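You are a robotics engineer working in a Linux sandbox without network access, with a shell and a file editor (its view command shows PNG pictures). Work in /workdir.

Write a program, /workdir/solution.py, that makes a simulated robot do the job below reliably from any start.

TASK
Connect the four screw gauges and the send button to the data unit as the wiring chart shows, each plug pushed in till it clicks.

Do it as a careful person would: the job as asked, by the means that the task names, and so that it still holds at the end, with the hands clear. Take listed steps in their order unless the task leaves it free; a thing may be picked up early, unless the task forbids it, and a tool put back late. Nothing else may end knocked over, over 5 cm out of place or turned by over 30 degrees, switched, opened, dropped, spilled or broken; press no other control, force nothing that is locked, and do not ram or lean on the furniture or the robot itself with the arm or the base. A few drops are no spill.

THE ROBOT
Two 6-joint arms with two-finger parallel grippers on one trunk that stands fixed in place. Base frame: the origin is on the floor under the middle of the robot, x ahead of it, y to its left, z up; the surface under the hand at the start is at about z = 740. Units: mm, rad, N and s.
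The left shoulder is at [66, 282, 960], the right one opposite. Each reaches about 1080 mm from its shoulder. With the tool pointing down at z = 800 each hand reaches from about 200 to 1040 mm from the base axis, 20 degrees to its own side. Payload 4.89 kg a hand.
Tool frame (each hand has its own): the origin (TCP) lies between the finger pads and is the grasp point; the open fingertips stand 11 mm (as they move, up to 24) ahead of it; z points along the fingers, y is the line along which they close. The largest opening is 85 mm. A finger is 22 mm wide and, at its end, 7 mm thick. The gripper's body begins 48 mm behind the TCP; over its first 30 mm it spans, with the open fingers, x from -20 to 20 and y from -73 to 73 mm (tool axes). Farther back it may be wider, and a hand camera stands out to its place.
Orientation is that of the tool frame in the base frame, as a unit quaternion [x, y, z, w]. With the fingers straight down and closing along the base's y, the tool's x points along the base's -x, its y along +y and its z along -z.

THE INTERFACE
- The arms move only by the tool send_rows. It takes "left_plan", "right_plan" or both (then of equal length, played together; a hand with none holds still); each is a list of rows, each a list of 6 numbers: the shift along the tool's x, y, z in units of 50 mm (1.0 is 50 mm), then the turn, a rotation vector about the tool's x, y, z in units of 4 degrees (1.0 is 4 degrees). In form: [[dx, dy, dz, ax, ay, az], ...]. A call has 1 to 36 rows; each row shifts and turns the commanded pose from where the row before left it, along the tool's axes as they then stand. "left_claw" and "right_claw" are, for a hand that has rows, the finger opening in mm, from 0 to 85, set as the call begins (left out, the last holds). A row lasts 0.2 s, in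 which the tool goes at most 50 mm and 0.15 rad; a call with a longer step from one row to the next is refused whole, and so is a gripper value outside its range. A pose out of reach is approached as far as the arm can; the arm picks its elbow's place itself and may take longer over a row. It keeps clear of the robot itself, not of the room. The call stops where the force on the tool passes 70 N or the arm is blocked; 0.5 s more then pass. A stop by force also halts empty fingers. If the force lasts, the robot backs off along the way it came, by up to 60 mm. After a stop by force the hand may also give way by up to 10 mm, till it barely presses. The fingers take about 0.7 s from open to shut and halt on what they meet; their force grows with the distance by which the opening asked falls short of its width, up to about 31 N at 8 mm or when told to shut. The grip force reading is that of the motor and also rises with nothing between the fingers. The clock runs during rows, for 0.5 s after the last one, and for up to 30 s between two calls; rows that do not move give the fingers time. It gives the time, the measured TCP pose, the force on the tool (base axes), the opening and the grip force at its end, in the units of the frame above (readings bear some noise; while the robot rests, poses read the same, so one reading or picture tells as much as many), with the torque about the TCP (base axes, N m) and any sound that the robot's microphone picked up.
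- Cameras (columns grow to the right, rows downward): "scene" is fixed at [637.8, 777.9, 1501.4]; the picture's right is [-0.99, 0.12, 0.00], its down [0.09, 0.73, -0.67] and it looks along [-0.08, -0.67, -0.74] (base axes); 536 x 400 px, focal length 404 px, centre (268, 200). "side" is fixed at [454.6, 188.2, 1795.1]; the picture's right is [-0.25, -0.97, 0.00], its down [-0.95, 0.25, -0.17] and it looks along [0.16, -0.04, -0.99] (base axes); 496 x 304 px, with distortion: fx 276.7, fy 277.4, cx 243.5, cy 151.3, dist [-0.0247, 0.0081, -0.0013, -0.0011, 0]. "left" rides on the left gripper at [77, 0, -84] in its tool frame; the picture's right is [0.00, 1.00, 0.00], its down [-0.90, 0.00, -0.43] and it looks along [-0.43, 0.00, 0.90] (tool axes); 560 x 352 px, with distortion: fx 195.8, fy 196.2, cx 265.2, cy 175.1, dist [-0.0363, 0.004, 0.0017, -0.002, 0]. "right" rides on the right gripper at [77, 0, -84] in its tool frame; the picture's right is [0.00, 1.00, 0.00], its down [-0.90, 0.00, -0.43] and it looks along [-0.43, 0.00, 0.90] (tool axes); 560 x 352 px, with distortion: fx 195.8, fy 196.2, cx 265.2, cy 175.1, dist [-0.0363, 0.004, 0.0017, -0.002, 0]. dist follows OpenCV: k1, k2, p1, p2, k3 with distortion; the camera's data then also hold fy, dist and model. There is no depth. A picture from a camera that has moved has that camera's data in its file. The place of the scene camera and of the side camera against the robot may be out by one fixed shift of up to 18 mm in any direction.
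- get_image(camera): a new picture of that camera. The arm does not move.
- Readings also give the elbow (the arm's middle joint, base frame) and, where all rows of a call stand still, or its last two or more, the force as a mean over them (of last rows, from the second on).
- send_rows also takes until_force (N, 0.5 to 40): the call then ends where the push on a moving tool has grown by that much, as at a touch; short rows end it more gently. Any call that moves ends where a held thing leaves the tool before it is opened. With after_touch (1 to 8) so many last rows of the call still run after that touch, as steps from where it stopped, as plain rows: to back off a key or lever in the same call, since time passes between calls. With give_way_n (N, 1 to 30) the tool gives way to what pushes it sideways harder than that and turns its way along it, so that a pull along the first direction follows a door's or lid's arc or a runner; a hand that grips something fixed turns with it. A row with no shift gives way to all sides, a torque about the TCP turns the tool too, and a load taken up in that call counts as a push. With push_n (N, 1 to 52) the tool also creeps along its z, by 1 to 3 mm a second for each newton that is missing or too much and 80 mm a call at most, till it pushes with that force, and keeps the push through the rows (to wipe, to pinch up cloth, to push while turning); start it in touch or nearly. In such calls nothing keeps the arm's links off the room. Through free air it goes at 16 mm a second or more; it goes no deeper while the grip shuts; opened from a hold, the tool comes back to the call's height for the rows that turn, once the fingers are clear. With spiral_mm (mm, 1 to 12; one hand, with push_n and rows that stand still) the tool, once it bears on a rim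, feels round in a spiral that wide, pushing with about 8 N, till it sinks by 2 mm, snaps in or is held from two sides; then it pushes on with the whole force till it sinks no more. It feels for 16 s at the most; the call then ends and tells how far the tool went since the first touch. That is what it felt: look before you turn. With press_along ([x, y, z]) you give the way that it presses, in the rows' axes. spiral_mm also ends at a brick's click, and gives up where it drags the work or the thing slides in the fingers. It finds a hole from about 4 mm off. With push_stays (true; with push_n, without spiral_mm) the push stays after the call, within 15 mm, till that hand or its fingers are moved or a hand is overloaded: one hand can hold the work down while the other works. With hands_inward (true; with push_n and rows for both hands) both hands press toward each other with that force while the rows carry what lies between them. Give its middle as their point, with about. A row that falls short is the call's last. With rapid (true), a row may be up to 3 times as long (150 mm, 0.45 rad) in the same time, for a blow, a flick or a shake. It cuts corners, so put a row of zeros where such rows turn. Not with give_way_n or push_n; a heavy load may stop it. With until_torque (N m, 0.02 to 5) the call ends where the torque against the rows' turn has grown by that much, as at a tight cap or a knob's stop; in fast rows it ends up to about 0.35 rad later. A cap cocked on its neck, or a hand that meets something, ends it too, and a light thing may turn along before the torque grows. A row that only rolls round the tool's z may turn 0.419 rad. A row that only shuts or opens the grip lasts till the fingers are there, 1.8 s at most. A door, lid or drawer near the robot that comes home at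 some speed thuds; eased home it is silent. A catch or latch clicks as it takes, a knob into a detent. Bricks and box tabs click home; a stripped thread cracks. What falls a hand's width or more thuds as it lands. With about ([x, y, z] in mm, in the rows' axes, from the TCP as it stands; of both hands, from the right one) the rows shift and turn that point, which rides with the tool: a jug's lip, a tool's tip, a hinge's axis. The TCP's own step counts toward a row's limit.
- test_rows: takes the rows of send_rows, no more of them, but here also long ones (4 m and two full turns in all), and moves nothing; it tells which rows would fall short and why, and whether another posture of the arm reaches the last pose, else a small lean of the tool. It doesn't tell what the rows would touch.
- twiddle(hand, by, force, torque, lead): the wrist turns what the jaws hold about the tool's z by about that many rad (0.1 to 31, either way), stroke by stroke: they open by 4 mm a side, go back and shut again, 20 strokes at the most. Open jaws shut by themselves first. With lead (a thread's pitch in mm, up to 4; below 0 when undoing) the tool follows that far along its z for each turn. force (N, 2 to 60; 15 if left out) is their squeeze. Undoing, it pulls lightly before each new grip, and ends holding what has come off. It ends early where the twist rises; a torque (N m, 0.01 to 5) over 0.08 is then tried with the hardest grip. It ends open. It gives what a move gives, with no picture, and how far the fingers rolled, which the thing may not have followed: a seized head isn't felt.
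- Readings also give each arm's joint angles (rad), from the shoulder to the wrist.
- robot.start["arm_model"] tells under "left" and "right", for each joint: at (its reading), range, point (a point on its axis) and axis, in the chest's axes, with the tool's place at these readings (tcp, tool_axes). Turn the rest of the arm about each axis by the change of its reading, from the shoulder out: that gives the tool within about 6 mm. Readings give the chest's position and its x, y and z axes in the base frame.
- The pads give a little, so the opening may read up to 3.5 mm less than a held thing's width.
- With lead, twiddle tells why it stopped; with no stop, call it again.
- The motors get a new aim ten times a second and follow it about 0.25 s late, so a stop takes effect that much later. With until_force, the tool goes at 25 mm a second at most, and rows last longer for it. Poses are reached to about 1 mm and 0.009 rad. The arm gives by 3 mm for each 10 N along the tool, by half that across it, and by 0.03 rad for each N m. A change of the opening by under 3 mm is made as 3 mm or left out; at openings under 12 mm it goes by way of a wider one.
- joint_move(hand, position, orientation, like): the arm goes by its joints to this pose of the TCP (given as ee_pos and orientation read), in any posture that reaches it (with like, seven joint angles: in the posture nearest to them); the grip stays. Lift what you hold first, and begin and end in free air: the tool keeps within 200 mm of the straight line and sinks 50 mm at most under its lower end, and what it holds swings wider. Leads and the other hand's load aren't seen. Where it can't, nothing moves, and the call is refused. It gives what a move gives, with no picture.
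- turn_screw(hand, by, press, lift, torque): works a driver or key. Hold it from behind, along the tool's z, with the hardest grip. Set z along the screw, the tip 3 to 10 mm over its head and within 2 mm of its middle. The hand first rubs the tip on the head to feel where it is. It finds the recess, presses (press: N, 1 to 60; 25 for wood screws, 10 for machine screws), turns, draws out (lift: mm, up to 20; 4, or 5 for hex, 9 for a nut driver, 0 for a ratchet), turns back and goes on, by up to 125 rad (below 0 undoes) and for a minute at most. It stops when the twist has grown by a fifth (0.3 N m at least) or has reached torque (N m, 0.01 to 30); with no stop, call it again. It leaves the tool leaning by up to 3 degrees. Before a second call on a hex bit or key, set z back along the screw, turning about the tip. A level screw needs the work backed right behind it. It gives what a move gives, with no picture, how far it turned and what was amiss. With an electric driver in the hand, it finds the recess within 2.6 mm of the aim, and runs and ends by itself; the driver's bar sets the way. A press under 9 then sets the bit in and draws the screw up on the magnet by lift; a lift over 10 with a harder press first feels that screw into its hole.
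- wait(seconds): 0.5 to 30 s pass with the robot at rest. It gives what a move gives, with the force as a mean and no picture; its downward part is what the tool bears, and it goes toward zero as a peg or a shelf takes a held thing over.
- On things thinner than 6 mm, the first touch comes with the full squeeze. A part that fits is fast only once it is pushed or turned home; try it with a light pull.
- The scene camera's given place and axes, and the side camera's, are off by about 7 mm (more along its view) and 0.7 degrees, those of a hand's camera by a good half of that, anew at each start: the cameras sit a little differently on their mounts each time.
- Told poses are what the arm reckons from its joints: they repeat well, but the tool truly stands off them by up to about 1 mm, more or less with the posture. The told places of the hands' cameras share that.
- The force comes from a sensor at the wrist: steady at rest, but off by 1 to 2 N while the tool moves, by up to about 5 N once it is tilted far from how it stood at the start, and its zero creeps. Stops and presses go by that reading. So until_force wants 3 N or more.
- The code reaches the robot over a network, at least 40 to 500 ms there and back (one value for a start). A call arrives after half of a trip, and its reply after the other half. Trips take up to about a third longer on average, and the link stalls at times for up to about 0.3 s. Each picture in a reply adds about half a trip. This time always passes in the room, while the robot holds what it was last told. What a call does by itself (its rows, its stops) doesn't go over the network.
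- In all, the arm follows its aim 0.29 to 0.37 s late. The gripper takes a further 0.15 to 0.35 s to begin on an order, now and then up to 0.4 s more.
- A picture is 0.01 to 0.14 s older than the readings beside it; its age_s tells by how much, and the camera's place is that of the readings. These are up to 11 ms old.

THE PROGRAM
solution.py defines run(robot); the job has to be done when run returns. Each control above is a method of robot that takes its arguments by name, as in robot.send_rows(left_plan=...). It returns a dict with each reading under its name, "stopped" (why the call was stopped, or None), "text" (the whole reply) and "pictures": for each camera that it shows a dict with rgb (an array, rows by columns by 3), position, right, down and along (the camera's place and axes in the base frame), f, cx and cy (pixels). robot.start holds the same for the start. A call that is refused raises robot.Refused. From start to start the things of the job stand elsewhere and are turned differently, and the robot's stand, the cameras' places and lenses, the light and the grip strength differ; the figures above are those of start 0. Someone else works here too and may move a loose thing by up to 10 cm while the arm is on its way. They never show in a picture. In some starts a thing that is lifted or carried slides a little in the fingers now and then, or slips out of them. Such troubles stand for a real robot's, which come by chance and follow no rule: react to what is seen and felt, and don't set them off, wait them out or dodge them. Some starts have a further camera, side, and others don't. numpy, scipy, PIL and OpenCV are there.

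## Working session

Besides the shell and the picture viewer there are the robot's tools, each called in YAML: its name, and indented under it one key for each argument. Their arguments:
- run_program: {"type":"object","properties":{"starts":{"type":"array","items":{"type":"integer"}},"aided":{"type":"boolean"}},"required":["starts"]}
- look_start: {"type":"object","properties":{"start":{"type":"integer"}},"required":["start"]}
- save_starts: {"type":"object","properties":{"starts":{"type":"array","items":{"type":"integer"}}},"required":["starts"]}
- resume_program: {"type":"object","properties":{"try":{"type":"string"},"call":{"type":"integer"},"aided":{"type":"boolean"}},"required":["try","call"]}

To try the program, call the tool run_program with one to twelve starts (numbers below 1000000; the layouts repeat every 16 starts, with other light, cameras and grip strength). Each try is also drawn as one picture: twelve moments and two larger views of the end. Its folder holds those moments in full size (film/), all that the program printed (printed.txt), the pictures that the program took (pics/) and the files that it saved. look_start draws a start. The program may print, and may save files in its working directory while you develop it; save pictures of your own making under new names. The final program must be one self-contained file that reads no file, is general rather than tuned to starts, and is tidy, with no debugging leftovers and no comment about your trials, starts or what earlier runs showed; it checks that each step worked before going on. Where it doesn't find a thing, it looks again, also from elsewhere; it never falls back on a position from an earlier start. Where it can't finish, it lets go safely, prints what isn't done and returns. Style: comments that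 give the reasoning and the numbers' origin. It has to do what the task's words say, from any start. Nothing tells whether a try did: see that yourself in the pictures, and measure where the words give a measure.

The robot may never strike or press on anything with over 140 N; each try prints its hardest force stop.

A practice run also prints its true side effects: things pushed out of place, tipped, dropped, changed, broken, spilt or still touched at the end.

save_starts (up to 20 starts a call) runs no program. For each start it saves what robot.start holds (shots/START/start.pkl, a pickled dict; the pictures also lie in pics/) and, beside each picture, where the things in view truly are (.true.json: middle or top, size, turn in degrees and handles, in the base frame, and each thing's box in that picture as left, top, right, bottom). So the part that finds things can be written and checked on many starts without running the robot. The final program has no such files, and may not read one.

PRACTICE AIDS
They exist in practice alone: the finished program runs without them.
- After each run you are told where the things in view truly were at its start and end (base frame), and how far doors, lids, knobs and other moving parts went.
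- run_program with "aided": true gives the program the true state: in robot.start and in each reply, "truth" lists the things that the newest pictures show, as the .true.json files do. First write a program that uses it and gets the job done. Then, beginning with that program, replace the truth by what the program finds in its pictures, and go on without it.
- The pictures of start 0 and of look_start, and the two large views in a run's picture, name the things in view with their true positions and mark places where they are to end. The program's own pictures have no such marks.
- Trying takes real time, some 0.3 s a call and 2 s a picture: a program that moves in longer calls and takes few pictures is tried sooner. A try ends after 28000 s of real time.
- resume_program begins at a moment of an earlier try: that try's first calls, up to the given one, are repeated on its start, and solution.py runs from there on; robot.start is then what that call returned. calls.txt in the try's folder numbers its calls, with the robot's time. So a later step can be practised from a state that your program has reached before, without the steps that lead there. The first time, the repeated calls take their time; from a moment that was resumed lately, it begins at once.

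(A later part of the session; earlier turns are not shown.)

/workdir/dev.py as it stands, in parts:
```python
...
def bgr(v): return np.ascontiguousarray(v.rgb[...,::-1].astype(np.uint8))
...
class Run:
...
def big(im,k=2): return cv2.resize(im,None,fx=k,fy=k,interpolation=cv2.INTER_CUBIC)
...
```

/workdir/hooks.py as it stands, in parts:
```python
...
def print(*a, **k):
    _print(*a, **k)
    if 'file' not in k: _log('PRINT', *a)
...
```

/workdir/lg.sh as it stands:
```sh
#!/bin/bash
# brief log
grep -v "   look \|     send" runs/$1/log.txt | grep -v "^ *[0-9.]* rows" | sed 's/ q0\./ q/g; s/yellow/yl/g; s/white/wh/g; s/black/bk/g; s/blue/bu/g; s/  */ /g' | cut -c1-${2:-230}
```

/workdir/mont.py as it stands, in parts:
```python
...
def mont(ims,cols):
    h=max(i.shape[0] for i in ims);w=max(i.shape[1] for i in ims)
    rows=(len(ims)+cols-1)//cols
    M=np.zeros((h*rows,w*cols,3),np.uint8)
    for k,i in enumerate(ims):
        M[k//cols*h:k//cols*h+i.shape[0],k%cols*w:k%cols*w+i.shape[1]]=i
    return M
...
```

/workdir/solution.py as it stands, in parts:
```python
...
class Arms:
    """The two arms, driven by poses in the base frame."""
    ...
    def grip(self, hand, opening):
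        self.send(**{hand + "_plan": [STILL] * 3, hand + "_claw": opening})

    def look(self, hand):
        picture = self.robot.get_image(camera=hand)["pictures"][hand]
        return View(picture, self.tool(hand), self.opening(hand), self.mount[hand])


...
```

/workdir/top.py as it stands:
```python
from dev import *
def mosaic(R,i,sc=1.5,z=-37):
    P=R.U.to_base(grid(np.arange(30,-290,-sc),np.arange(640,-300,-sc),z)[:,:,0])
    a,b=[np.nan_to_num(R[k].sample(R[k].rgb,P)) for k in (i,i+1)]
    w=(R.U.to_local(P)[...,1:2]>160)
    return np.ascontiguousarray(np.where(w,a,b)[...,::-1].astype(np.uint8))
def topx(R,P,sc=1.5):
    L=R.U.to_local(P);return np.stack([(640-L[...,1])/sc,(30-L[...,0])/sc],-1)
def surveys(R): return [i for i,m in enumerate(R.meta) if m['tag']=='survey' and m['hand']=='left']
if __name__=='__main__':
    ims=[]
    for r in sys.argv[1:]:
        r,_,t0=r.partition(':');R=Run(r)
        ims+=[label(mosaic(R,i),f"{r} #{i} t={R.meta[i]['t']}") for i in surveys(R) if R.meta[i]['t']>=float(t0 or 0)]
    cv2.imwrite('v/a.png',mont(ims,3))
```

run_program:
  starts: [54,56,58,59,61,62,49,50,51,52]
  aided: true

```text
start 54: the program ran to its end; ended at 909 s after 363 calls; force stops 1, the hardest at 240 N; side effects: none; picture: runs/021_start54/film.png
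truly, at the start (base frame, mm): red lead middle [752.0, 248.0, 743.0]; red plug middle [750.0, 501.0, 748.0], turned -96.0 degrees; red plug middle [760.0, -3.0, 748.0], turned -100.0 degrees; blue lead middle [733.0, 193.0, 744.0]; blue plug middle [709.0, 454.0, 748.0], turned -122.0 degrees; blue plug middle [777.0, -64.0, 748.0], turned -21.0 degrees; yellow lead middle [592.0, 160.0, 743.0]; yellow plug middle [598.0, 354.0, 748.0], turned -110.0 degrees; yellow plug middle [586.0, -34.0, 748.0], turned -39.0 degrees; white lead middle [744.0, 125.0, 744.0]; white plug middle [774.0, 322.0, 748.0], turned 8.0 degrees; white plug middle [707.0, -73.0, 748.0], turned -157.0 degrees; black lead middle [715.0, -261.0, 743.0]; black plug middle [720.0, -159.0, 748.0], turned 74.0 degrees
truly, at the end (base frame, mm): red lead middle [716.0, 181.0, 763.0]; red plug middle [794.0, 380.0, 785.0], turned -90.0 degrees; red plug middle [794.0, -11.0, 785.0], turned -90.0 degrees; blue lead middle [716.0, 106.0, 769.0]; blue plug middle [794.0, 310.0, 784.0], turned -89.0 degrees; blue plug middle [793.0, -99.0, 784.0], turned -30.0 degrees; yellow lead middle [703.0, 133.0, 765.0]; yellow plug middle [794.0, 240.0, 785.0], turned -131.0 degrees; yellow plug middle [793.0, 33.0, 784.0], turned 136.0 degrees; white lead middle [716.0, 69.0, 768.0]; white plug middle [794.0, 170.0, 785.0], turned -79.0 degrees; white plug middle [794.0, -55.0, 785.0], turned -5.0 degrees; black lead middle [722.0, -207.0, 755.0]; black plug middle [796.0, -143.0, 785.0], turned -88.0 degrees; wiring chart middle [1106.0, -69.0, 908.0], turned -87.0 degrees
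Trying again, as the fingers met something on top of the white plug.
Trying again, as the fingers did not close on the blue plug alone.
Trying again, as the fingers did not close on the blue plug alone.
Trying again, as the blue plug did not click.
All plugs clicked and are seen to sit in their sockets.
t 907.7 pics 87 pushes 49 shifts 4 tries [1, 1, 1, 2, 2, 1, 1, 5, 2] cpu 163

start 56: the program ran to its end; ended at 403 s after 192 calls; force stops 0; side effects: none; picture: runs/021_start56/film.png
truly, at the start (base frame, mm): red lead middle [669.0, 269.0, 743.0]; red plug middle [636.0, 521.0, 748.0], turned -83.0 degrees; red plug middle [703.0, 18.0, 748.0], turned -77.0 degrees; blue lead middle [747.0, 161.0, 743.0]; blue plug middle [795.0, 419.0, 748.0], turned -86.0 degrees; blue plug middle [697.0, -96.0, 748.0], turned -91.0 degrees; yellow lead middle [696.0, 345.0, 743.0]; yellow plug middle [744.0, 532.0, 748.0], turned -115.0 degrees; yellow plug middle [654.0, 156.0, 748.0], turned -105.0 degrees; white lead middle [734.0, 251.0, 744.0]; white plug middle [757.0, 451.0, 748.0], turned -68.0 degrees; white plug middle [757.0, 51.0, 748.0], turned -80.0 degrees; black lead middle [761.0, -179.0, 743.0]; black plug middle [749.0, -82.0, 748.0], turned 72.0 degrees
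truly, at the end (base frame, mm): red lead middle [761.0, 280.0, 767.0]; red plug middle [844.0, 480.0, 784.0], turned 2.0 degrees; red plug middle [844.0, 89.0, 785.0], turned 104.0 degrees; blue lead middle [762.0, 206.0, 766.0]; blue plug middle [844.0, 410.0, 785.0], turned 116.0 degrees; blue plug middle [844.0, 1.0, 785.0], turned 10.0 degrees; yellow lead middle [756.0, 243.0, 763.0]; yellow plug middle [844.0, 340.0, 785.0], turned -38.0 degrees; yellow plug middle [844.0, 133.0, 785.0], turned -58.0 degrees; white lead middle [753.0, 156.0, 760.0]; white plug middle [844.0, 270.0, 785.0], turned -98.0 degrees; white plug middle [844.0, 45.0, 785.0], turned 97.0 degrees; black lead middle [770.0, -106.0, 760.0]; black plug middle [846.0, -43.0, 785.0], turned -117.0 degrees; wiring chart middle [1077.0, -147.0, 908.0], turned -92.0 degrees
All plugs clicked and are seen to sit in their sockets.
t 402.4 pics 60 pushes 21 shifts None tries [1, 1, 1, 3, 1, 1, 1, 1, 1] cpu 33

start 58: the program ran to its end; ended at 353 s after 181 calls; force stops 0; side effects: none; picture: runs/021_start58/film.png
truly, at the start (base frame, mm): red lead middle [527.0, 65.0, 743.0]; red plug middle [520.0, 319.0, 748.0], turned -82.0 degrees; red plug middle [536.0, -188.0, 748.0], turned -69.0 degrees; blue lead middle [681.0, 146.0, 743.0]; blue plug middle [669.0, 409.0, 748.0], turned -69.0 degrees; blue plug middle [693.0, -118.0, 748.0], turned -79.0 degrees; yellow lead middle [555.0, 101.0, 743.0]; yellow plug middle [570.0, 294.0, 748.0], turned 92.0 degrees; yellow plug middle [542.0, -93.0, 748.0], turned 63.0 degrees; white lead middle [612.0, 14.0, 743.0]; white plug middle [633.0, 216.0, 748.0], turned -85.0 degrees; white plug middle [591.0, -189.0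, 748.0], turned -88.0 degrees; black lead middle [659.0, -327.0, 743.0]; black plug middle [635.0, -230.0, 748.0], turned 85.0 degrees
truly, at the end (base frame, mm): red lead middle [663.0, 133.0, 767.0]; red plug middle [744.0, 330.0, 785.0], turned 22.0 degrees; red plug middle [744.0, -61.0, 785.0], turned -172.0 degrees; blue lead middle [666.0, 55.0, 758.0]; blue plug middle [744.0, 260.0, 785.0], turned 152.0 degrees; blue plug middle [744.0, -149.0, 784.0], turned 167.0 degrees; yellow lead middle [654.0, 83.0, 763.0]; yellow plug middle [744.0, 190.0, 785.0], turned 1.0 degrees; yellow plug middle [744.0, -17.0, 785.0], turned 165.0 degrees; white lead middle [652.0, 4.0, 761.0]; white plug middle [744.0, 120.0, 785.0], turned 79.0 degrees; white plug middle [744.0, -105.0, 785.0], turned -90.0 degrees; black lead middle [671.0, -255.0, 759.0]; black plug middle [746.0, -193.0, 785.0], turned -151.0 degrees; wiring chart middle [1006.0, -154.0, 908.0], turned -89.0 degrees
All plugs clicked and are seen to sit in their sockets.
t 352.9 pics 58 pushes 19 shifts None tries [1, 1, 1, 1, 1, 1, 2, 1, 1] cpu 34

start 59: the program ran to its end; ended at 339 s after 175 calls; force stops 0; side effects: none; picture: runs/021_start59/film.png
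truly, at the start (base frame, mm): red lead middle [590.0, 192.0, 743.0]; red plug middle [593.0, 445.0, 748.0], turned -90.0 degrees; red plug middle [583.0, -62.0, 748.0], turned -80.0 degrees; blue lead middle [689.0, 132.0, 743.0]; blue plug middle [688.0, 395.0, 748.0], turned -71.0 degrees; blue plug middle [690.0, -132.0, 748.0], turned -81.0 degrees; yellow lead middle [576.0, 56.0, 745.0]; yellow plug middle [541.0, 246.0, 748.0], turned 1.0 degrees; yellow plug middle [606.0, -135.0, 748.0], turned 152.0 degrees; white lead middle [593.0, 91.0, 744.0]; white plug middle [621.0, 289.0, 748.0], turned -154.0 degrees; white plug middle [545.0, -105.0, 748.0], turned -117.0 degrees; black lead middle [657.0, -253.0, 743.0]; black plug middle [650.0, -146.0, 748.0], turned 83.0 degrees; wiring chart middle [1011.0, -90.0, 908.0], turned -102.0 degrees
truly, at the end (base frame, mm): red lead middle [664.0, 177.0, 762.0]; red plug middle [743.0, 379.0, 784.0], turned 15.0 degrees; red plug middle [744.0, -11.0, 785.0], turned -127.0 degrees; blue lead middle [667.0, 105.0, 758.0]; blue plug middle [744.0, 310.0, 785.0], turned 128.0 degrees; blue plug middle [744.0, -99.0, 785.0], turned 116.0 degrees; yellow lead middle [667.0, 115.0, 764.0]; yellow plug middle [744.0, 240.0, 785.0], turned 121.0 degrees; yellow plug middle [744.0, 33.0, 785.0], turned -3.0 degrees; white lead middle [667.0, 82.0, 761.0]; white plug middle [744.0, 170.0, 785.0], turned 0.0 degrees; white plug middle [744.0, -55.0, 785.0], turned -139.0 degrees; black lead middle [672.0, -207.0, 756.0]; black plug middle [746.0, -143.0, 785.0], turned -106.0 degrees; wiring chart middle [1011.0, -90.0, 908.0], turned -102.0 degrees
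All plugs clicked and are seen to sit in their sockets.
t 338.4 pics 56 pushes 19 shifts None tries [1, 1, 1, 1, 1, 1, 1, 1, 1] cpu 32

start 61: the program ran to its end; ended at 390 s after 182 calls; force stops 0; side effects: none; picture: runs/021_start61/film.png
truly, at the start (base frame, mm): red lead middle [755.0, 158.0, 745.0]; red plug middle [727.0, 409.0, 748.0], turned -100.0 degrees; red plug middle [810.0, -89.0, 748.0], turned -82.0 degrees; blue lead middle [731.0, -7.0, 743.0]; blue plug middle [781.0, 252.0, 748.0], turned -57.0 degrees; blue plug middle [687.0, -268.0, 748.0], turned 13.0 degrees; yellow lead middle [790.0, -22.0, 743.0]; yellow plug middle [804.0, 166.0, 748.0], turned -98.0 degrees; yellow plug middle [773.0, -210.0, 748.0], turned -96.0 degrees; white lead middle [718.0, 102.0, 744.0]; white plug middle [712.0, 306.0, 748.0], turned -79.0 degrees; white plug middle [726.0, -101.0, 748.0], turned -86.0 degrees; black lead middle [755.0, -332.0, 743.0]; black plug middle [723.0, -238.0, 748.0], turned 83.0 degrees
truly, at the end (base frame, mm): red lead middle [765.0, 133.0, 767.0]; red plug middle [844.0, 330.0, 785.0], turned -131.0 degrees; red plug middle [844.0, -61.0, 785.0], turned 94.0 degrees; blue lead middle [760.0, 56.0, 767.0]; blue plug middle [844.0, 260.0, 785.0], turned 81.0 degrees; blue plug middle [844.0, -149.0, 785.0], turned 29.0 degrees; yellow lead middle [759.0, 74.0, 762.0]; yellow plug middle [844.0, 190.0, 785.0], turned 36.0 degrees; yellow plug middle [844.0, -17.0, 785.0], turned 166.0 degrees; white lead middle [752.0, 3.0, 762.0]; white plug middle [844.0, 120.0, 785.0], turned 71.0 degrees; white plug middle [844.0, -105.0, 785.0], turned -40.0 degrees; black lead middle [770.0, -256.0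, 761.0]; black plug middle [846.0, -193.0, 785.0], turned 171.0 degrees; wiring chart middle [1165.0, -178.0, 908.0], turned -93.0 degrees
All plugs clicked and are seen to sit in their sockets.
t 389.1 pics 59 pushes 18 shifts 1 tries [1, 1, 1, 1, 1, 1, 1, 1, 1] cpu 54

start 62: the program ran to its end; ended at 462 s after 207 calls; force stops 0; side effects: none; picture: runs/021_start62/film.png
truly, at the start (base frame, mm): red lead middle [536.0, 80.0, 743.0]; red plug middle [512.0, 331.0, 748.0], turned -81.0 degrees; red plug middle [562.0, -173.0, 748.0], turned -78.0 degrees; blue lead middle [699.0, 206.0, 744.0]; blue plug middle [719.0, 468.0, 748.0], turned -110.0 degrees; blue plug middle [677.0, -55.0, 748.0], turned -54.0 degrees; yellow lead middle [535.0, 208.0, 744.0]; yellow plug middle [550.0, 401.0, 748.0], turned 177.0 degrees; yellow plug middle [518.0, 15.0, 748.0], turned 32.0 degrees; white lead middle [657.0, 248.0, 743.0]; white plug middle [621.0, 447.0, 748.0], turned -80.0 degrees; white plug middle [715.0, 55.0, 748.0], turned -59.0 degrees; black lead middle [657.0, -236.0, 743.0]; black plug middle [628.0, -145.0, 748.0], turned 66.0 degrees
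truly, at the end (base frame, mm): red lead middle [663.0, 233.0, 767.0]; red plug middle [744.0, 430.0, 785.0], turned -176.0 degrees; red plug middle [744.0, 39.0, 785.0], turned 105.0 degrees; blue lead middle [664.0, 154.0, 764.0]; blue plug middle [744.0, 360.0, 785.0], turned 117.0 degrees; blue plug middle [744.0, -49.0, 785.0], turned -51.0 degrees; yellow lead middle [653.0, 183.0, 767.0]; yellow plug middle [744.0, 290.0, 785.0], turned -19.0 degrees; yellow plug middle [744.0, 83.0, 785.0], turned 46.0 degrees; white lead middle [652.0, 107.0, 761.0]; white plug middle [744.0, 220.0, 785.0], turned 153.0 degrees; white plug middle [743.0, -5.0, 785.0], turned 67.0 degrees; black lead middle [670.0, -155.0, 762.0]; black plug middle [746.0, -93.0, 785.0], turned -134.0 degrees; wiring chart middle [986.0, -108.0, 908.0], turned -108.0 degrees
All plugs clicked and are seen to sit in their sockets.
t 460.9 pics 60 pushes 28 shifts None tries [1, 1, 1, 1, 1, 1, 2, 1, 2] cpu 39

start 49: the program ran to its end; ended at 482 s after 196 calls; force stops 0; side effects: none; picture: runs/021_start49/film.png
truly, at the start (base frame, mm): red lead middle [568.0, 21.0, 743.0]; red plug middle [605.0, 272.0, 748.0], turned -95.0 degrees; red plug middle [532.0, -230.0, 748.0], turned -74.0 degrees; blue lead middle [690.0, 127.0, 743.0]; blue plug middle [686.0, 390.0, 748.0], turned -78.0 degrees; blue plug middle [693.0, -136.0, 748.0], turned -87.0 degrees; yellow lead middle [531.0, 185.0, 743.0]; yellow plug middle [518.0, 378.0, 748.0], turned 124.0 degrees; yellow plug middle [530.0, -9.0, 748.0], turned 31.0 degrees; white lead middle [687.0, 114.0, 744.0]; white plug middle [720.0, 312.0, 748.0], turned -21.0 degrees; white plug middle [645.0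, -84.0, 748.0], turned -143.0 degrees; black lead middle [652.0, -280.0, 743.0]; black plug middle [615.0, -186.0, 748.0], turned 89.0 degrees
truly, at the end (base frame, mm): red lead middle [664.0, 184.0, 767.0]; red plug middle [744.0, 380.0, 785.0], turned -140.0 degrees; red plug middle [744.0, -11.0, 785.0], turned -8.0 degrees; blue lead middle [667.0, 105.0, 758.0]; blue plug middle [744.0, 310.0, 785.0], turned 154.0 degrees; blue plug middle [744.0, -99.0, 785.0], turned 92.0 degrees; yellow lead middle [653.0, 132.0, 768.0]; yellow plug middle [744.0, 240.0, 785.0], turned -151.0 degrees; yellow plug middle [744.0, 33.0, 785.0], turned 100.0 degrees; white lead middle [652.0, 55.0, 761.0]; white plug middle [744.0, 170.0, 785.0], turned 139.0 degrees; white plug middle [744.0, -55.0, 785.0], turned 54.0 degrees; black lead middle [670.0, -206.0, 760.0]; black plug middle [746.0, -143.0, 785.0], turned -113.0 degrees; wiring chart middle [1036.0, -198.0, 908.0], turned -98.0 degrees
All plugs clicked and are seen to sit in their sockets.
t 480.3 pics 62 pushes 18 shifts 2 tries [1, 1, 1, 1, 1, 1, 1, 1, 1] cpu 62

start 50: the program ran to its end; ended at 486 s after 214 calls; force stops 0; side effects: none; picture: runs/021_start50/film.png
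truly, at the start (base frame, mm): red lead middle [629.0, 330.0, 743.0]; red plug middle [615.0, 584.0, 748.0], turned -88.0 degrees; red plug middle [644.0, 77.0, 748.0], turned -77.0 degrees; blue lead middle [661.0, 205.0, 743.0]; blue plug middle [640.0, 468.0, 748.0], turned -67.0 degrees; blue plug middle [681.0, -57.0, 748.0], turned -77.0 degrees; yellow lead middle [478.0, 283.0, 743.0]; yellow plug middle [467.0, 476.0, 748.0], turned -105.0 degrees; yellow plug middle [490.0, 90.0, 748.0], turned -34.0 degrees; white lead middle [600.0, 288.0, 743.0]; white plug middle [594.0, 491.0, 748.0], turned -77.0 degrees; white plug middle [606.0, 84.0, 748.0], turned -81.0 degrees; black lead middle [609.0, -172.0, 743.0]; black plug middle [593.0, -71.0, 748.0], turned 86.0 degrees
truly, at the end (base frame, mm): red lead middle [615.0, 283.0, 763.0]; red plug middle [694.0, 480.0, 785.0], turned -81.0 degrees; red plug middle [694.0, 89.0, 785.0], turned -133.0 degrees; blue lead middle [613.0, 205.0, 765.0]; blue plug middle [694.0, 410.0, 785.0], turned -132.0 degrees; blue plug middle [694.0, 1.0, 785.0], turned 103.0 degrees; yellow lead middle [603.0, 233.0, 768.0]; yellow plug middle [694.0, 340.0, 785.0], turned -161.0 degrees; yellow plug middle [694.0, 133.0, 785.0], turned 131.0 degrees; white lead middle [606.0, 164.0, 760.0]; white plug middle [694.0, 270.0, 785.0], turned -63.0 degrees; white plug middle [694.0, 45.0, 785.0], turned 26.0 degrees; black lead middle [621.0, -106.0, 758.0]; black plug middle [696.0, -43.0, 785.0], turned -115.0 degrees; wiring chart middle [972.0, 2.0, 908.0], turned -87.0 degrees
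Looking again, as the gauges were not found.
All plugs clicked and are seen to sit in their sockets.
t 485.1 pics 67 pushes 20 shifts 2 tries [1, 1, 1, 2, 1, 1, 1, 1, 2] cpu 86

start 51: the program ran to its end; ended at 428 s after 199 calls; force stops 0; side effects: none; picture: runs/021_start51/film.png
truly, at the start (base frame, mm): red lead middle [596.0, 111.0, 743.0]; red plug middle [607.0, 365.0, 748.0], turned 104.0 degrees; red plug middle [587.0, -142.0, 748.0], turned 70.0 degrees; blue lead middle [689.0, 246.0, 743.0]; blue plug middle [704.0, 509.0, 748.0], turned -75.0 degrees; blue plug middle [674.0, -17.0, 748.0], turned -85.0 degrees; yellow lead middle [555.0, 137.0, 743.0]; yellow plug middle [561.0, 331.0, 748.0], turned 116.0 degrees; yellow plug middle [548.0, -56.0, 748.0], turned 75.0 degrees; white lead middle [611.0, 161.0, 744.0]; white plug middle [650.0, 359.0, 748.0], turned 38.0 degrees; white plug middle [520.0, -17.0, 748.0], turned -131.0 degrees; black lead middle [655.0, -164.0, 743.0]; black plug middle [640.0, -61.0, 748.0], turned 86.0 degrees
truly, at the end (base frame, mm): red lead middle [664.0, 284.0, 767.0]; red plug middle [744.0, 480.0, 785.0], turned 123.0 degrees; red plug middle [744.0, 89.0, 785.0], turned 14.0 degrees; blue lead middle [666.0, 205.0, 759.0]; blue plug middle [744.0, 410.0, 785.0], turned -179.0 degrees; blue plug middle [744.0, 1.0, 785.0], turned 29.0 degrees; yellow lead middle [653.0, 233.0, 767.0]; yellow plug middle [744.0, 340.0, 785.0], turned 82.0 degrees; yellow plug middle [744.0, 133.0, 785.0], turned 67.0 degrees; white lead middle [652.0, 154.0, 761.0]; white plug middle [744.0, 270.0, 785.0], turned -102.0 degrees; white plug middle [744.0, 45.0, 785.0], turned -32.0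 degrees; black lead middle [671.0, -106.0, 758.0]; black plug middle [746.0, -43.0, 785.0], turned -107.0 degrees; wiring chart middle [1053.0, 9.0, 908.0], turned -99.0 degrees
All plugs clicked and are seen to sit in their sockets.
t 427.5 pics 62 pushes 21 shifts None tries [1, 1, 1, 3, 1, 1, 1, 1, 2] cpu 40

start 52: the program ran to its end; ended at 553 s after 288 calls; force stops 0; side effects: none; picture: runs/021_start52/film.png
truly, at the start (base frame, mm): red lead middle [651.0, 26.0, 743.0]; red plug middle [655.0, 280.0, 748.0], turned -92.0 degrees; red plug middle [647.0, -228.0, 748.0], turned -81.0 degrees; blue lead middle [750.0, 49.0, 743.0]; blue plug middle [749.0, 313.0, 748.0], turned -71.0 degrees; blue plug middle [751.0, -215.0, 748.0], turned -81.0 degrees; yellow lead middle [576.0, 2.0, 743.0]; yellow plug middle [593.0, 195.0, 748.0], turned -113.0 degrees; yellow plug middle [560.0, -191.0, 748.0], turned -42.0 degrees; white lead middle [705.0, 102.0, 743.0]; white plug middle [705.0, 305.0, 748.0], turned -79.0 degrees; white plug middle [706.0, -102.0, 748.0], turned -82.0 degrees; black lead middle [710.0, -317.0, 743.0]; black plug middle [706.0, -215.0, 748.0], turned 78.0 degrees
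truly, at the end (base frame, mm): red lead middle [715.0, 134.0, 766.0]; red plug middle [794.0, 330.0, 785.0], turned -82.0 degrees; red plug middle [794.0, -61.0, 785.0], turned 140.0 degrees; blue lead middle [716.0, 56.0, 758.0]; blue plug middle [794.0, 260.0, 785.0], turned -124.0 degrees; blue plug middle [794.0, -149.0, 785.0], turned 92.0 degrees; yellow lead middle [700.0, 84.0, 781.0]; yellow plug middle [794.0, 190.0, 785.0], turned 152.0 degrees; yellow plug middle [794.0, -17.0, 785.0], turned 92.0 degrees; white lead middle [702.0, 4.0, 761.0]; white plug middle [794.0, 120.0, 785.0], turned -168.0 degrees; white plug middle [794.0, -105.0, 785.0], turned 170.0 degrees; black lead middle [721.0, -256.0, 757.0]; black plug middle [796.0, -193.0, 785.0], turned -38.0 degrees; wiring chart middle [1090.0, -168.0, 908.0], turned -78.0 degrees
All plugs clicked and are seen to sit in their sockets.
t 552.5 pics 74 pushes 45 shifts None tries [1, 1, 1, 7, 1, 1, 1, 1, 1] cpu 42
```

```bash
cd /workdir && ./lg.sh 021_start54 200 | grep -v "close\|held" | cut -c1-215 | sed 's/||.*//' | head -70; grep -n "passed\|70 N\|blocked" runs/021_start54/log.txt | cut -c1-250
```

```text
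 44.5 SURVEY yl(-223,21,-92 q94) yl(-211,409,89 q93) wh(-101,-19,-91 q87) red(-49,52,-98 q89) bu(-100,511,88 q89) bu(-31,-10,-89 q87) bk(-90,-104,94 q84) red(-59,558,89 q90) wh(-34,379,90 q82) 
 44.5 order 10.5 redg:0.0 blau:0.0 whig:3.0 blug:0.0 bluu:3.0 redu:3.0 whiu:1.0 yelg:0.0 yelu:0.0
 44.5 SHIFT wh(-34,379,90 q82) (0, -17, 0, 0) to [-79.5 378.8]
 99.5 SURVEY yl(-223,21,-92 q94) yl(-211,410,89 q94) wh(-102,-22,-93 q87) red(-49,51,-96 q89) bu(-100,511,88 q88) bk(-90,-104,95 q84) bu(-31,-10,-88 q86) red(-59,559,89 q89) wh(-76,380,96 q83) 
 99.5 order 7.5 redg:0.0 whig:0.0 blau:0.0 blug:0.0 bluu:3.0 redu:3.0 whiu:1.0 yelg:0.0 yelu:0.0
 99.5 SHIFT bu(-31,-10,-88 q86) (0, 21, 0, 0) to [-151.2 -9.9]
 151.2 SURVEY yl(-223,21,-92 q94) yl(-211,410,89 q94) bu(-148,-10,-85 q87) wh(-127,-21,-85 q87) red(-138,58,-86 q88) bu(-100,513,87 q90) bk(-90,-105,94 q84) red(-77,555,92 q89) wh(-77,382,85 q84) 
 151.2 order 5.5 blau:0.0 redu:0.5 whiu:3.0 bluu:0.0 redg:0.0 whig:0.5 blug:0.7 yelg:0.0 yelu:0.0
 151.2 SHIFT wh(-127,-21,-85 q87) (-30, -10, 8, 0) to [-187.3 -71.1]
 194.9 SURVEY yl(-223,21,-92 q94) yl(-211,410,89 q93) bu(-148,-12,-95 q90) bu(-100,513,87 q90) wh(-184,-73,-97 q84) wh(-83,323,80 q87) bk(-90,-104,95 q85) red(-77,555,92 q90) red(-135,54,-89 q66) 
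 194.9 order 2.0 blau:0.0 blug:0.1 redg:0.0 whig:0.1 redu:1.1 whiu:0.0 bluu:0.0 yelg:0.0 yelu:0.0
 194.9 SHIFT red(-135,54,-89 q66) (20, 0.0, -3.0, 0.0) to [-104.7 -21.1]
 239.5 SURVEY yl(-223,21,-92 q94) yl(-211,410,89 q94) bu(-124,-84,-108 q89) wh(-200,-125,-127 q88) bu(-104,440,86 q90) red(-75,489,87 q89) wh(-90,257,89 q86) bk(-91,-105,95 q79) red(-103,-20,-87 q55) 
 239.5 order 2.0 redg:0.1 redu:0.4 blug:0.5 bluu:0.0 blau:0.0 whig:0.4 whiu:0.0 yelg:0.0 yelu:0.0
 239.5 CONNECT red(-75,489,87 q89) gauges 0 (20, 0.0, -3.0, 0.0)
 275.2 SURVEY yl(-223,21,-92 q94) yl(-211,410,89 q94) bu(-124,-85,-109 q89) wh(-200,-125,-127 q89) bu(-104,440,86 q90) wh(-102,258,96 q88) bk(-91,-104,96 q80) 
 275.2 order 1.4 whig:0.8 blug:0.0 bluu:0.1 blau:0.0 whiu:0.0 yelg:0.0 yelu:0.0
 275.2 CONNECT wh(-102,258,96 q88) gauges 3 (20, 0.0, -3.0, 0.0)
 316.5 PRINT Trying again, as the fingers met something on top of the wh plug.
 320.3 SURVEY yl(-223,21,-92 q94) yl(-211,409,89 q93) bu(-120,-75,-105 q89) bu(-110,438,69 q91) wh(-197,-120,-120 q88) wh(-117,271,92 q88) bk(-90,-104,95 q80) red(-106,-3,-83 q63) 
 320.3 order 2.1 whig:0.8 redu:0.4 blug:0.2 bluu:0.0 blau:0.0 whiu:0.0 yelg:0.0 yelu:0.0
 320.3 CONNECT wh(-117,271,92 q88) gauges 3 (20, 5, -3.0, 0.0)
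 375.6 SURVEY yl(-223,21,-92 q94) yl(-211,410,89 q93) bu(-120,-63,-92 q89) bu(-112,455,76 q90) wh(-190,-109,-111 q86) bk(-91,-105,95 q83) red(-118,14,-84 q61) 
 375.6 order 0.9 redu:0.3 whiu:0.0 blau:0.0 blug:0.0 bluu:0.0 yelg:0.0 yelu:0.0
 375.6 CONNECT red(-118,14,-84 q61) unit 1 (20, 0.0, -3.0, 0.0)
 412.6 SURVEY yl(-223,21,-92 q94) yl(-211,410,89 q93) bu(-128,450,94 q90) wh(-181,-105,-125 q87) bk(-90,-105,94 q84) bu(-51,-48,-32 q83) 
 412.6 order 0.5 bluu:0.0 blau:0.2 blug:0.0 whiu:0.0 yelg:0.0 yelu:0.0
 412.6 CONNECT bu(-51,-48,-32 q83) unit 3 (20, 0.0, -3.0, 0.0)
 439.9 SURVEY yl(-223,21,-92 q94) yl(-211,410,89 q93) bu(-128,450,93 q90) wh(-181,-105,-125 q87) bk(-90,-105,94 q84) bu(-50,-47,-32 q82) 
 439.9 order 0.3 bluu:0.0 blau:0.0 blug:0.0 whiu:0.0 yelg:0.0 yelu:0.0
 439.9 CONNECT bu(-50,-47,-32 q82) unit 3 (20, 5, -3.0, 0.0)
 466.6 SURVEY yl(-223,21,-92 q94) yl(-211,410,89 q94) bu(-128,450,93 q91) wh(-181,-105,-125 q88) bk(-90,-104,94 q84) bu(-48,-46,-31 q83) 
 466.6 order 0.3 bluu:0.0 blau:0.0 blug:0.0 whiu:0.0 yelg:0.0 yelu:0.0
 466.6 CONNECT bk(-90,-104,94 q84) unit 4 (20, 0.0, -3.0, 0.0)
 507.8 SURVEY yl(-223,21,-92 q94) yl(-211,410,89 q94) wh(-181,-105,-125 q87) bu(-128,450,93 q89) bu(-48,-46,-31 q82) 
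 507.8 order 0.2 bluu:0.0 blug:0.0 whiu:0.0 yelg:0.0 yelu:0.0
 507.8 CONNECT bu(-128,450,93 q89) gauges 1 (20, 0.0, -3.0, 0.0)
 544.2 SURVEY yl(-223,21,-92 q94) yl(-211,409,89 q93) wh(-182,-107,-126 q88) bu(-48,-46,-27 q83) 
 544.2 order 0.4 bluu:0.0 whiu:0.3 yelg:0.0 yelu:0.0
 544.2 CONNECT wh(-182,-107,-126 q88) unit 2 (20, 0.0, -3.0, 0.0)
 584.3 SURVEY yl(-223,21,-92 q93) yl(-211,409,89 q93) bu(-46,-47,-30 q83) 
 584.3 order 0.4 bluu:0.1 yelu:0.2 yelg:0.0
 584.3 CONNECT yl(-223,21,-92 q93) unit 0 (20, 0.0, -3.0, 0.0)
 646.8 SURVEY yl(-206,382,102 q92) bu(-46,-46,-29 q82) 
 646.8 order 0.3 bluu:0.2 yelg:0.2
 646.8 PUSH AGAIN yl plug into socket 1 from the left of the unit 2.032509217798582
 666.5 SURVEY yl(-206,382,102 q93) bu(-46,-46,-29 q82) 
 666.5 order 0.3 bluu:0.1 yelg:0.2
 666.5 CONNECT yl(-206,382,102 q93) gauges 2 (20, 0.0, -3.0, 0.0)
 705.3 SURVEY bu(-46,-46,-29 q83) 
 705.3 order 0.2 bluu:0.2
 705.3 CONNECT bu(-46,-46,-29 q83) unit 3 (20, 10, -3.0, 0.0)
 812.7 PUT DOWN
 821.2 PRINT Trying again, as the bu plug did not click.
 823.5 SURVEY bu(-64,-62,-15 q81) 
 823.5 order 0.0 bluu:0.0
 823.5 CONNECT bu(-64,-62,-15 q81) unit 3 (20, 0.0, -3.0, 0.0)
 869.8 SURVEY 
 869.8 order 0.0 
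 869.8 PUSH AGAIN bu plug into socket 4 from the left of the unit 1.99052434524116
 889.0 SURVEY 
 889.0 order 0.0 
 889.0 PUSH AGAIN bk plug into socket 5 from the left of the unit -2.771336998947642
 907.7 SURVEY 
 907.7 PRINT All plugs clicked and are seen to sit in their sockets.
103: 305.8      send left 3 {'left_claw': 0} [727.4 206.5 809. ] F [-0.2  0.7 -0.1] w 0.0 g 29.6  stopped in row 2 (left hand): the force on the tool passed its limit at 240 N (the readings are from after the 
```

```bash
cd /workdir && sed -n 92,110p runs/021_start54/log.txt | cut -c1-260; grep -n "^ *2[89][0-9]\.\| 30[0-9]\.[0-9] s" runs/021_start54/calls.txt | head; python3 - <<'E'
from top import *
R=Run('021_start54')
idx=[i for i,m in enumerate(R.meta) if 270<m['t']<325]
print([(i,R.meta[i]['t'],R.meta[i]['tag'],R.meta[i]['hand']) for i in idx])
S=[i for i in surveys(R) if 270<R.meta[i]['t']<325]
cv2.imwrite('v/a.png',mont([big(bgr(R[i])[:300],1.5) for i in [S[0],S[0]+2,S[1]]]+[big(mosaic(R,S[0]),1.3)],2))
E
```

```text
 271.5      send left 3 {'left_claw': 25.0} [786.7 380.  804.4] F [-0.4  1.3  0.2] w 24.8 g 0.1   
 273.2      send left 4 {} [770.4 380.6 861.7] F [-0.4  0.5 -0.1] w 24.8 g 0.1   
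 275.2    look 34 left survey
 275.2    look 35 right survey
 275.2 SURVEY yellow(-223,21,-92 q0.94) yellow(-211,410,89 q0.94) blue(-124,-85,-109 q0.89) white(-200,-125,-127 q0.89) blue(-104,440,86 q0.90) white(-102,258,96 q0.88) black(-91,-104,96 q0.80) || redg:-0.4/87
 275.2    order 1.4 whig:0.8 blug:0.0 bluu:0.1 blau:0.0 whiu:0.0 yelg:0.0 yelu:0.0
 275.2 CONNECT white(-102,258,96 q0.88) gauges 3 (20, 0.0, -3.0, 0.0)
 298.1    look 36 left hover
 298.1    close white(-104,261,97 q0.90) err [-2.1  3.1 -0.7] tilt 90
 300.3      send left 2 {} [707.7 189.3 790.7] F [-0.5  0.5 -0.8] w 25.6 g 0.1   
 303.9      send left 13 {'until_force': 4} [705.2 196.7 767.7] F [-0.3 -0.4 -0.2] w 25.6 g 0.1   
 305.8      send left 3 {'left_claw': 0} [727.4 206.5 809. ] F [-0.2  0.7 -0.1] w 0.0 g 29.6  stopped in row 2 (left hand): the force on the tool passed its limit at 240 N (the readings are from after the 
 308.1      send left 3 {'left_claw': 25.0} [727.2 206.9 808.5] F [ 0.1  0.5 -0.7] w 24.8 g 0.2   
 312.8      send left 22 {'until_force': 4} [711.4 197.6 780. ] F [-0.4 -0.1  0.2] w 24.8 g 0.3  stopped in row 19 (left hand): the force on the tool changed by as much as was asked; the commanded pose now l 
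 314.8      send left 3 {'left_claw': 30.8} [711.2 198.6 779.9] F [-0.5  0.2 -0.1] w 30.8 g 0.0   
 316.5      send left 4 {} [713.1 176.8 836.6] F [ 0.2  0.8 -0.5] w 30.8 g 0.0   
 316.5 PRINT Trying again, as the fingers met something on top of the white plug.
 320.3    look 37 left survey
 320.3    look 38 right survey
98:98 300.3 s send_rows
99:99 303.9 s send_rows
100:100 305.8 s send_rows
101:101 308.1 s send_rows
[(34, 275.2, 'survey', 'left'), (35, 275.2, 'survey', 'right'), (36, 298.1, 'hover', 'left'), (37, 320.3, 'survey', 'left'), (38, 320.3, 'survey', 'right')]
```

View /workdir/v/a.png

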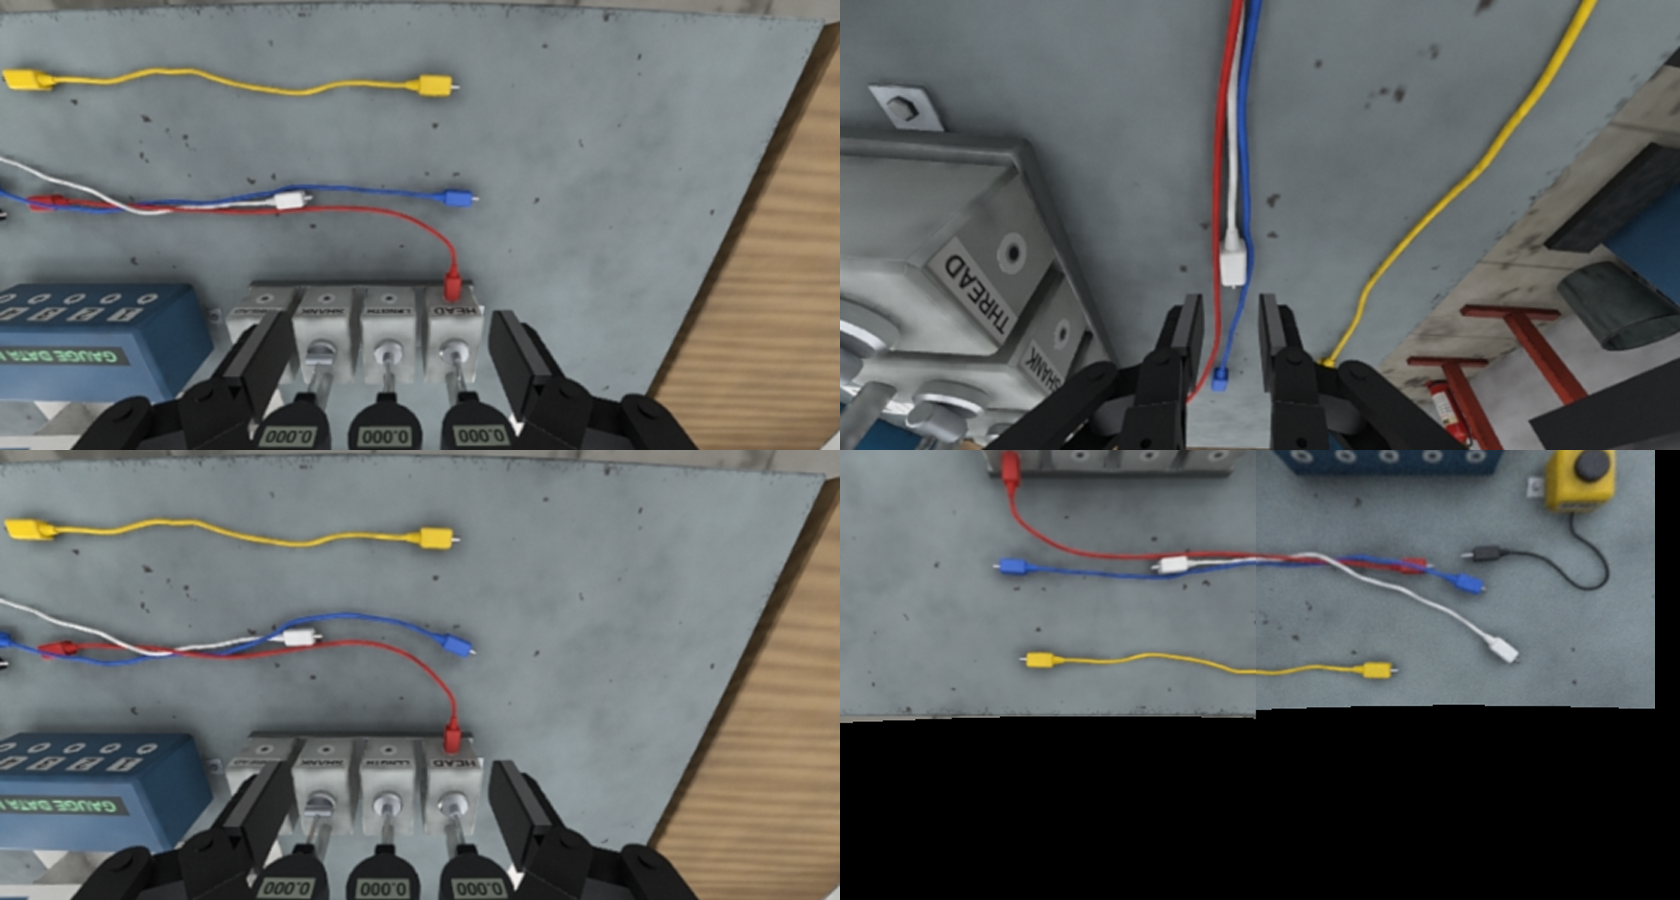

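```bash
cd /workdir && ls runs/021_start54 runs/021_start54/film; cp solution.py /tmp/sol_keep.py; cat src/*.py > solution.py; cat >> solution.py <<'E'

def run(robot):
    a = Arms(robot)
    def show(t):
        s=a.state; print(t, s['t'], s['left_ee_pos'], s['left_wrist_force'], s['left_torque'], s['left_gripper_width'], s['left_gripper_force'], s.get('stopped'))
    show('start')
    a.look('left')
    for w in (22, 19, 16, 12, 0):
        a.grip('left', w); show(w)
        a.look('left')
E
```

```text
runs/021_start54:
calls.txt
film
film.png
log.txt
pics
printed.txt
solution.py
views.pkl

runs/021_start54/film:
00_0s.png
01_28s.png
02_84s.png
03_134s.png
04_185s.png
05_247s.png
06_298s.png
07_384s.png
08_477s.png
09_591s.png
10_728s.png
11_909s.png
```

resume_program:
  try: "021_start54"
  call: 99
  aided: true

```text
start 54: the program ran to its end; ended at 317 s after 11 calls; force stops 0; side effects: sg white lead a is still touched; sg blue lead is still touched; picture: runs/022_start54/film.png
truly, at the start (base frame, mm): red lead middle [752.0, 248.0, 743.0]; red plug middle [750.0, 501.0, 748.0], turned -96.0 degrees; red plug middle [760.0, -3.0, 748.0], turned -100.0 degrees; blue lead middle [733.0, 193.0, 744.0]; blue plug middle [709.0, 454.0, 748.0], turned -122.0 degrees; blue plug middle [777.0, -64.0, 748.0], turned -21.0 degrees; yellow lead middle [592.0, 160.0, 743.0]; yellow plug middle [598.0, 354.0, 748.0], turned -110.0 degrees; yellow plug middle [586.0, -34.0, 748.0], turned -39.0 degrees; white lead middle [744.0, 125.0, 744.0]; white plug middle [774.0, 322.0, 748.0], turned 8.0 degrees; white plug middle [707.0, -73.0, 748.0], turned -157.0 degrees; black lead middle [715.0, -261.0, 743.0]; black plug middle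 [720.0, -159.0, 748.0], turned 74.0 degrees
truly, at the end (base frame, mm): red lead middle [713.0, 181.0, 753.0]; red plug middle [794.0, 380.0, 785.0], turned -90.0 degrees; red plug middle [706.0, -71.0, 748.0], turned -176.0 degrees; blue lead middle [701.0, 121.0, 746.0]; blue plug middle [704.0, 384.0, 748.0], turned -52.0 degrees; blue plug middle [686.0, -138.0, 751.0], turned -107.0 degrees; yellow lead middle [592.0, 160.0, 743.0]; yellow plug middle [598.0, 354.0, 748.0], turned -110.0 degrees; yellow plug middle [586.0, -34.0, 748.0], turned -39.0 degrees; white lead middle [686.0, 6.0, 748.0]; white plug middle [704.0, 206.0, 752.0], turned -19.0 degrees; white plug middle [610.0, -179.0, 748.0], turned 83.0 degrees; black lead middle [715.0, -261.0, 743.0]; black plug middle [720.0, -159.0, 748.0], turned 74.0 degrees
start 303.9 [705.3, 196.7, 767.5] [-0.3, -0.4, -0.2] [0.07, -0.02, -0.02] 25.6 0.1 None
22 306.0 [705.0, 197.6, 767.9] [-0.4, -0.2, -0.3] [0.08, -0.05, -0.05] 22.9 1.3 None
19 308.3 [705.0, 197.6, 768.1] [-0.2, -0.5, -0.4] [0.12, -0.02, -0.04] 20.3 5.5 None
16 310.9 [704.8, 197.4, 767.7] [-0.2, 0.0, 0.0] [0.05, 0.02, -0.03] 16.4 0.1 None
12 313.4 [704.8, 197.5, 767.8] [-0.1, -0.2, -0.3] [0.06, 0.02, -0.02] 16.0 17.6 None
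0 315.8 [704.8, 197.5, 767.9] [-0.3, -0.1, 0.0] [0.04, -0.01, -0.03] 16.0 37.1 None
```

```bash
cd /workdir && sed -i 's/for w in (22, 19, 16, 12, 0):/for w in (0,):/; s/^    a.look(.left.)$//' solution.py && echo "    print(a.state['text'])" >> solution.py
```

```text
(no output)
```

resume_program:
  try: "021_start54"
  call: 99
  aided: true

```text
start 54: the program ran to its end; ended at 307 s after 2 calls; force stops 1, the hardest at 240 N; side effects: none; picture: runs/023_start54/film.png
truly, at the start (base frame, mm): red lead middle [752.0, 248.0, 743.0]; red plug middle [750.0, 501.0, 748.0], turned -96.0 degrees; red plug middle [760.0, -3.0, 748.0], turned -100.0 degrees; blue lead middle [733.0, 193.0, 744.0]; blue plug middle [709.0, 454.0, 748.0], turned -122.0 degrees; blue plug middle [777.0, -64.0, 748.0], turned -21.0 degrees; yellow lead middle [592.0, 160.0, 743.0]; yellow plug middle [598.0, 354.0, 748.0], turned -110.0 degrees; yellow plug middle [586.0, -34.0, 748.0], turned -39.0 degrees; white lead middle [744.0, 125.0, 744.0]; white plug middle [774.0, 322.0, 748.0], turned 8.0 degrees; white plug middle [707.0, -73.0, 748.0], turned -157.0 degrees; black lead middle [715.0, -261.0, 743.0]; black plug middle [720.0, -159.0, 748.0], turned 74.0 degrees
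truly, at the end (base frame, mm): red lead middle [710.0, 188.0, 756.0]; red plug middle [794.0, 380.0, 785.0], turned -91.0 degrees; red plug middle [704.0, -62.0, 748.0], turned -172.0 degrees; blue lead middle [696.0, 128.0, 749.0]; blue plug middle [699.0, 382.0, 748.0], turned 1.0 degrees; blue plug middle [689.0, -129.0, 751.0], turned -105.0 degrees; yellow lead middle [592.0, 160.0, 743.0]; yellow plug middle [598.0, 354.0, 748.0], turned -110.0 degrees; yellow plug middle [586.0, -34.0, 748.0], turned -39.0 degrees; white lead middle [682.0, 14.0, 745.0]; white plug middle [691.0, 213.0, 748.0], turned 90.0 degrees; white plug middle [613.0, -174.0, 748.0], turned 86.0 degrees; black lead middle [715.0, -261.0, 743.0]; black plug middle [720.0, -159.0, 748.0], turned 74.0 degrees
start 303.9 [705.3, 196.7, 767.5] [-0.3, -0.4, -0.2] [0.07, -0.02, -0.02] 25.6 0.1 None
0 305.8 [727.4, 206.4, 808.9] [-0.2, 0.7, -0.1] [-0.07, -0.02, -0.05] 0.0 29.6 stopped in row 2 (left hand): the force on the tool passed its limit at 240 N (the readings are from after the stop); the commanded pose is now the measured one
t: 305.8
left_ee_pos: [727.4, 206.4, 808.9]
left_orientation: [0.736, -0.65, -0.11, -0.153]
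left_wrist_force: [-0.2, 0.7, -0.1]
left_mean force: [0.07, 1.57, 2.14]
left_torque: [-0.07, -0.02, -0.05]
left_gripper_width: 0.0
left_gripper_force: 29.6
left_joint angles: [0.246, 0.761, 0.0, 1.429, 2.135, 1.948, 1.951]
left_elbow: [343.0, 342.0, 1268.0]
right_ee_pos: [600.5, -228.4, 1005.0]
right_orientation: [-0.004, 1.0, 0.001, 0.001]
right_wrist_force: [0.0, 1.1, -0.3]
right_mean force: [0.11, -0.09, 0.16]
right_torque: [-0.15, -0.05, 0.0]
right_gripper_width: 84.8
right_gripper_force: 0.1
right_joint angles: [0.103, 0.204, 0.0, 1.703, 1.909, 1.569, 0.096]
right_elbow: [144.8, -403.9, 1376.2]
left joints allow a turn about the tool's z of: [4.887, -1.047]
chest position: [0.4, 0.3, 959.8]
chest axes: [[1.0, -0.0001, -0.0005], [0.0001, 1.0, -0.0004], [0.0005, 0.0004, 1.0]]
stops so far: 1, the hardest at 240 N
stopped in row 2 (left hand): the force on the tool passed its limit at 240 N (the readings are from after the stop); the commanded pose is now the measured one
```

```bash
cd /workdir && sed -i 's/for w in (0,):/for w in (16,0):/; /a.state\[.text.\]/d' solution.py; python3 - <<'E'
import re,glob
# all closings on plugs so far: width reached
from collections import Counter
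W=[]
for f in glob.glob('runs/01[4-9]_*/log.txt')+glob.glob('runs/02[01]_*/log.txt'):
    for l in open(f):
        m=re.search(r"_claw': 0\} .* w ([\d.]+) g ([\d.]+)",l)
        if m: W.append(round(float(m[1])*2)/2)
print(sorted(Counter(W).items()))
E
```

```text
[(0.0, 3), (3.0, 1), (3.5, 2), (5.5, 1), (16.0, 310), (16.5, 28), (17.0, 11), (17.5, 20), (18.0, 21), (18.5, 4), (22.5, 4), (23.0, 1)]
```

resume_program:
  try: "021_start54"
  call: 99
  aided: true

```text
start 54: the program ran to its end; ended at 310 s after 4 calls; force stops 0; side effects: sg white lead a is still touched; sg red lead is still touched; sg blue lead is still touched; sg white lead is still touched; picture: runs/024_start54/film.png
truly, at the start (base frame, mm): red lead middle [752.0, 248.0, 743.0]; red plug middle [750.0, 501.0, 748.0], turned -96.0 degrees; red plug middle [760.0, -3.0, 748.0], turned -100.0 degrees; blue lead middle [733.0, 193.0, 744.0]; blue plug middle [709.0, 454.0, 748.0], turned -122.0 degrees; blue plug middle [777.0, -64.0, 748.0], turned -21.0 degrees; yellow lead middle [592.0, 160.0, 743.0]; yellow plug middle [598.0, 354.0, 748.0], turned -110.0 degrees; yellow plug middle [586.0, -34.0, 748.0], turned -39.0 degrees; white lead middle [744.0, 125.0, 744.0]; white plug middle [774.0, 322.0, 748.0], turned 8.0 degrees; white plug middle [707.0, -73.0, 748.0], turned -157.0 degrees; black lead middle [715.0, -261.0, 743.0]; black plug middle [720.0, -159.0, 748.0], turned 74.0 degrees
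truly, at the end (base frame, mm): red lead middle [706.0, 187.0, 755.0]; red plug middle [794.0, 380.0, 785.0], turned -89.0 degrees; red plug middle [689.0, -45.0, 748.0], turned -150.0 degrees; blue lead middle [700.0, 125.0, 748.0]; blue plug middle [706.0, 389.0, 748.0], turned 32.0 degrees; blue plug middle [689.0, -138.0, 750.0], turned -98.0 degrees; yellow lead middle [592.0, 160.0, 743.0]; yellow plug middle [598.0, 354.0, 748.0], turned -110.0 degrees; yellow plug middle [586.0, -34.0, 748.0], turned -39.0 degrees; white lead middle [681.0, 39.0, 754.0]; white plug middle [617.0, -154.0, 748.0], turned 179.0 degrees; black lead middle [715.0, -261.0, 743.0]; black plug middle [720.0, -159.0, 748.0], turned 74.0 degrees
start 303.9 [705.3, 196.7, 767.5] [-0.3, -0.4, -0.2] [0.07, -0.02, -0.02] 25.6 0.1 None
16 306.4 [705.2, 197.6, 767.8] [-0.1, 0.1, -1.0] [0.05, 0.01, -0.04] 19.3 11.2 None
0 309.3 [705.9, 197.1, 769.7] [1.1, 0.8, 0.8] [-0.03, 0.12, 0.0] 2.3 36.9 stopped in row 3 (left hand): the held thing left the tool; the commanded pose is now the measured one
```

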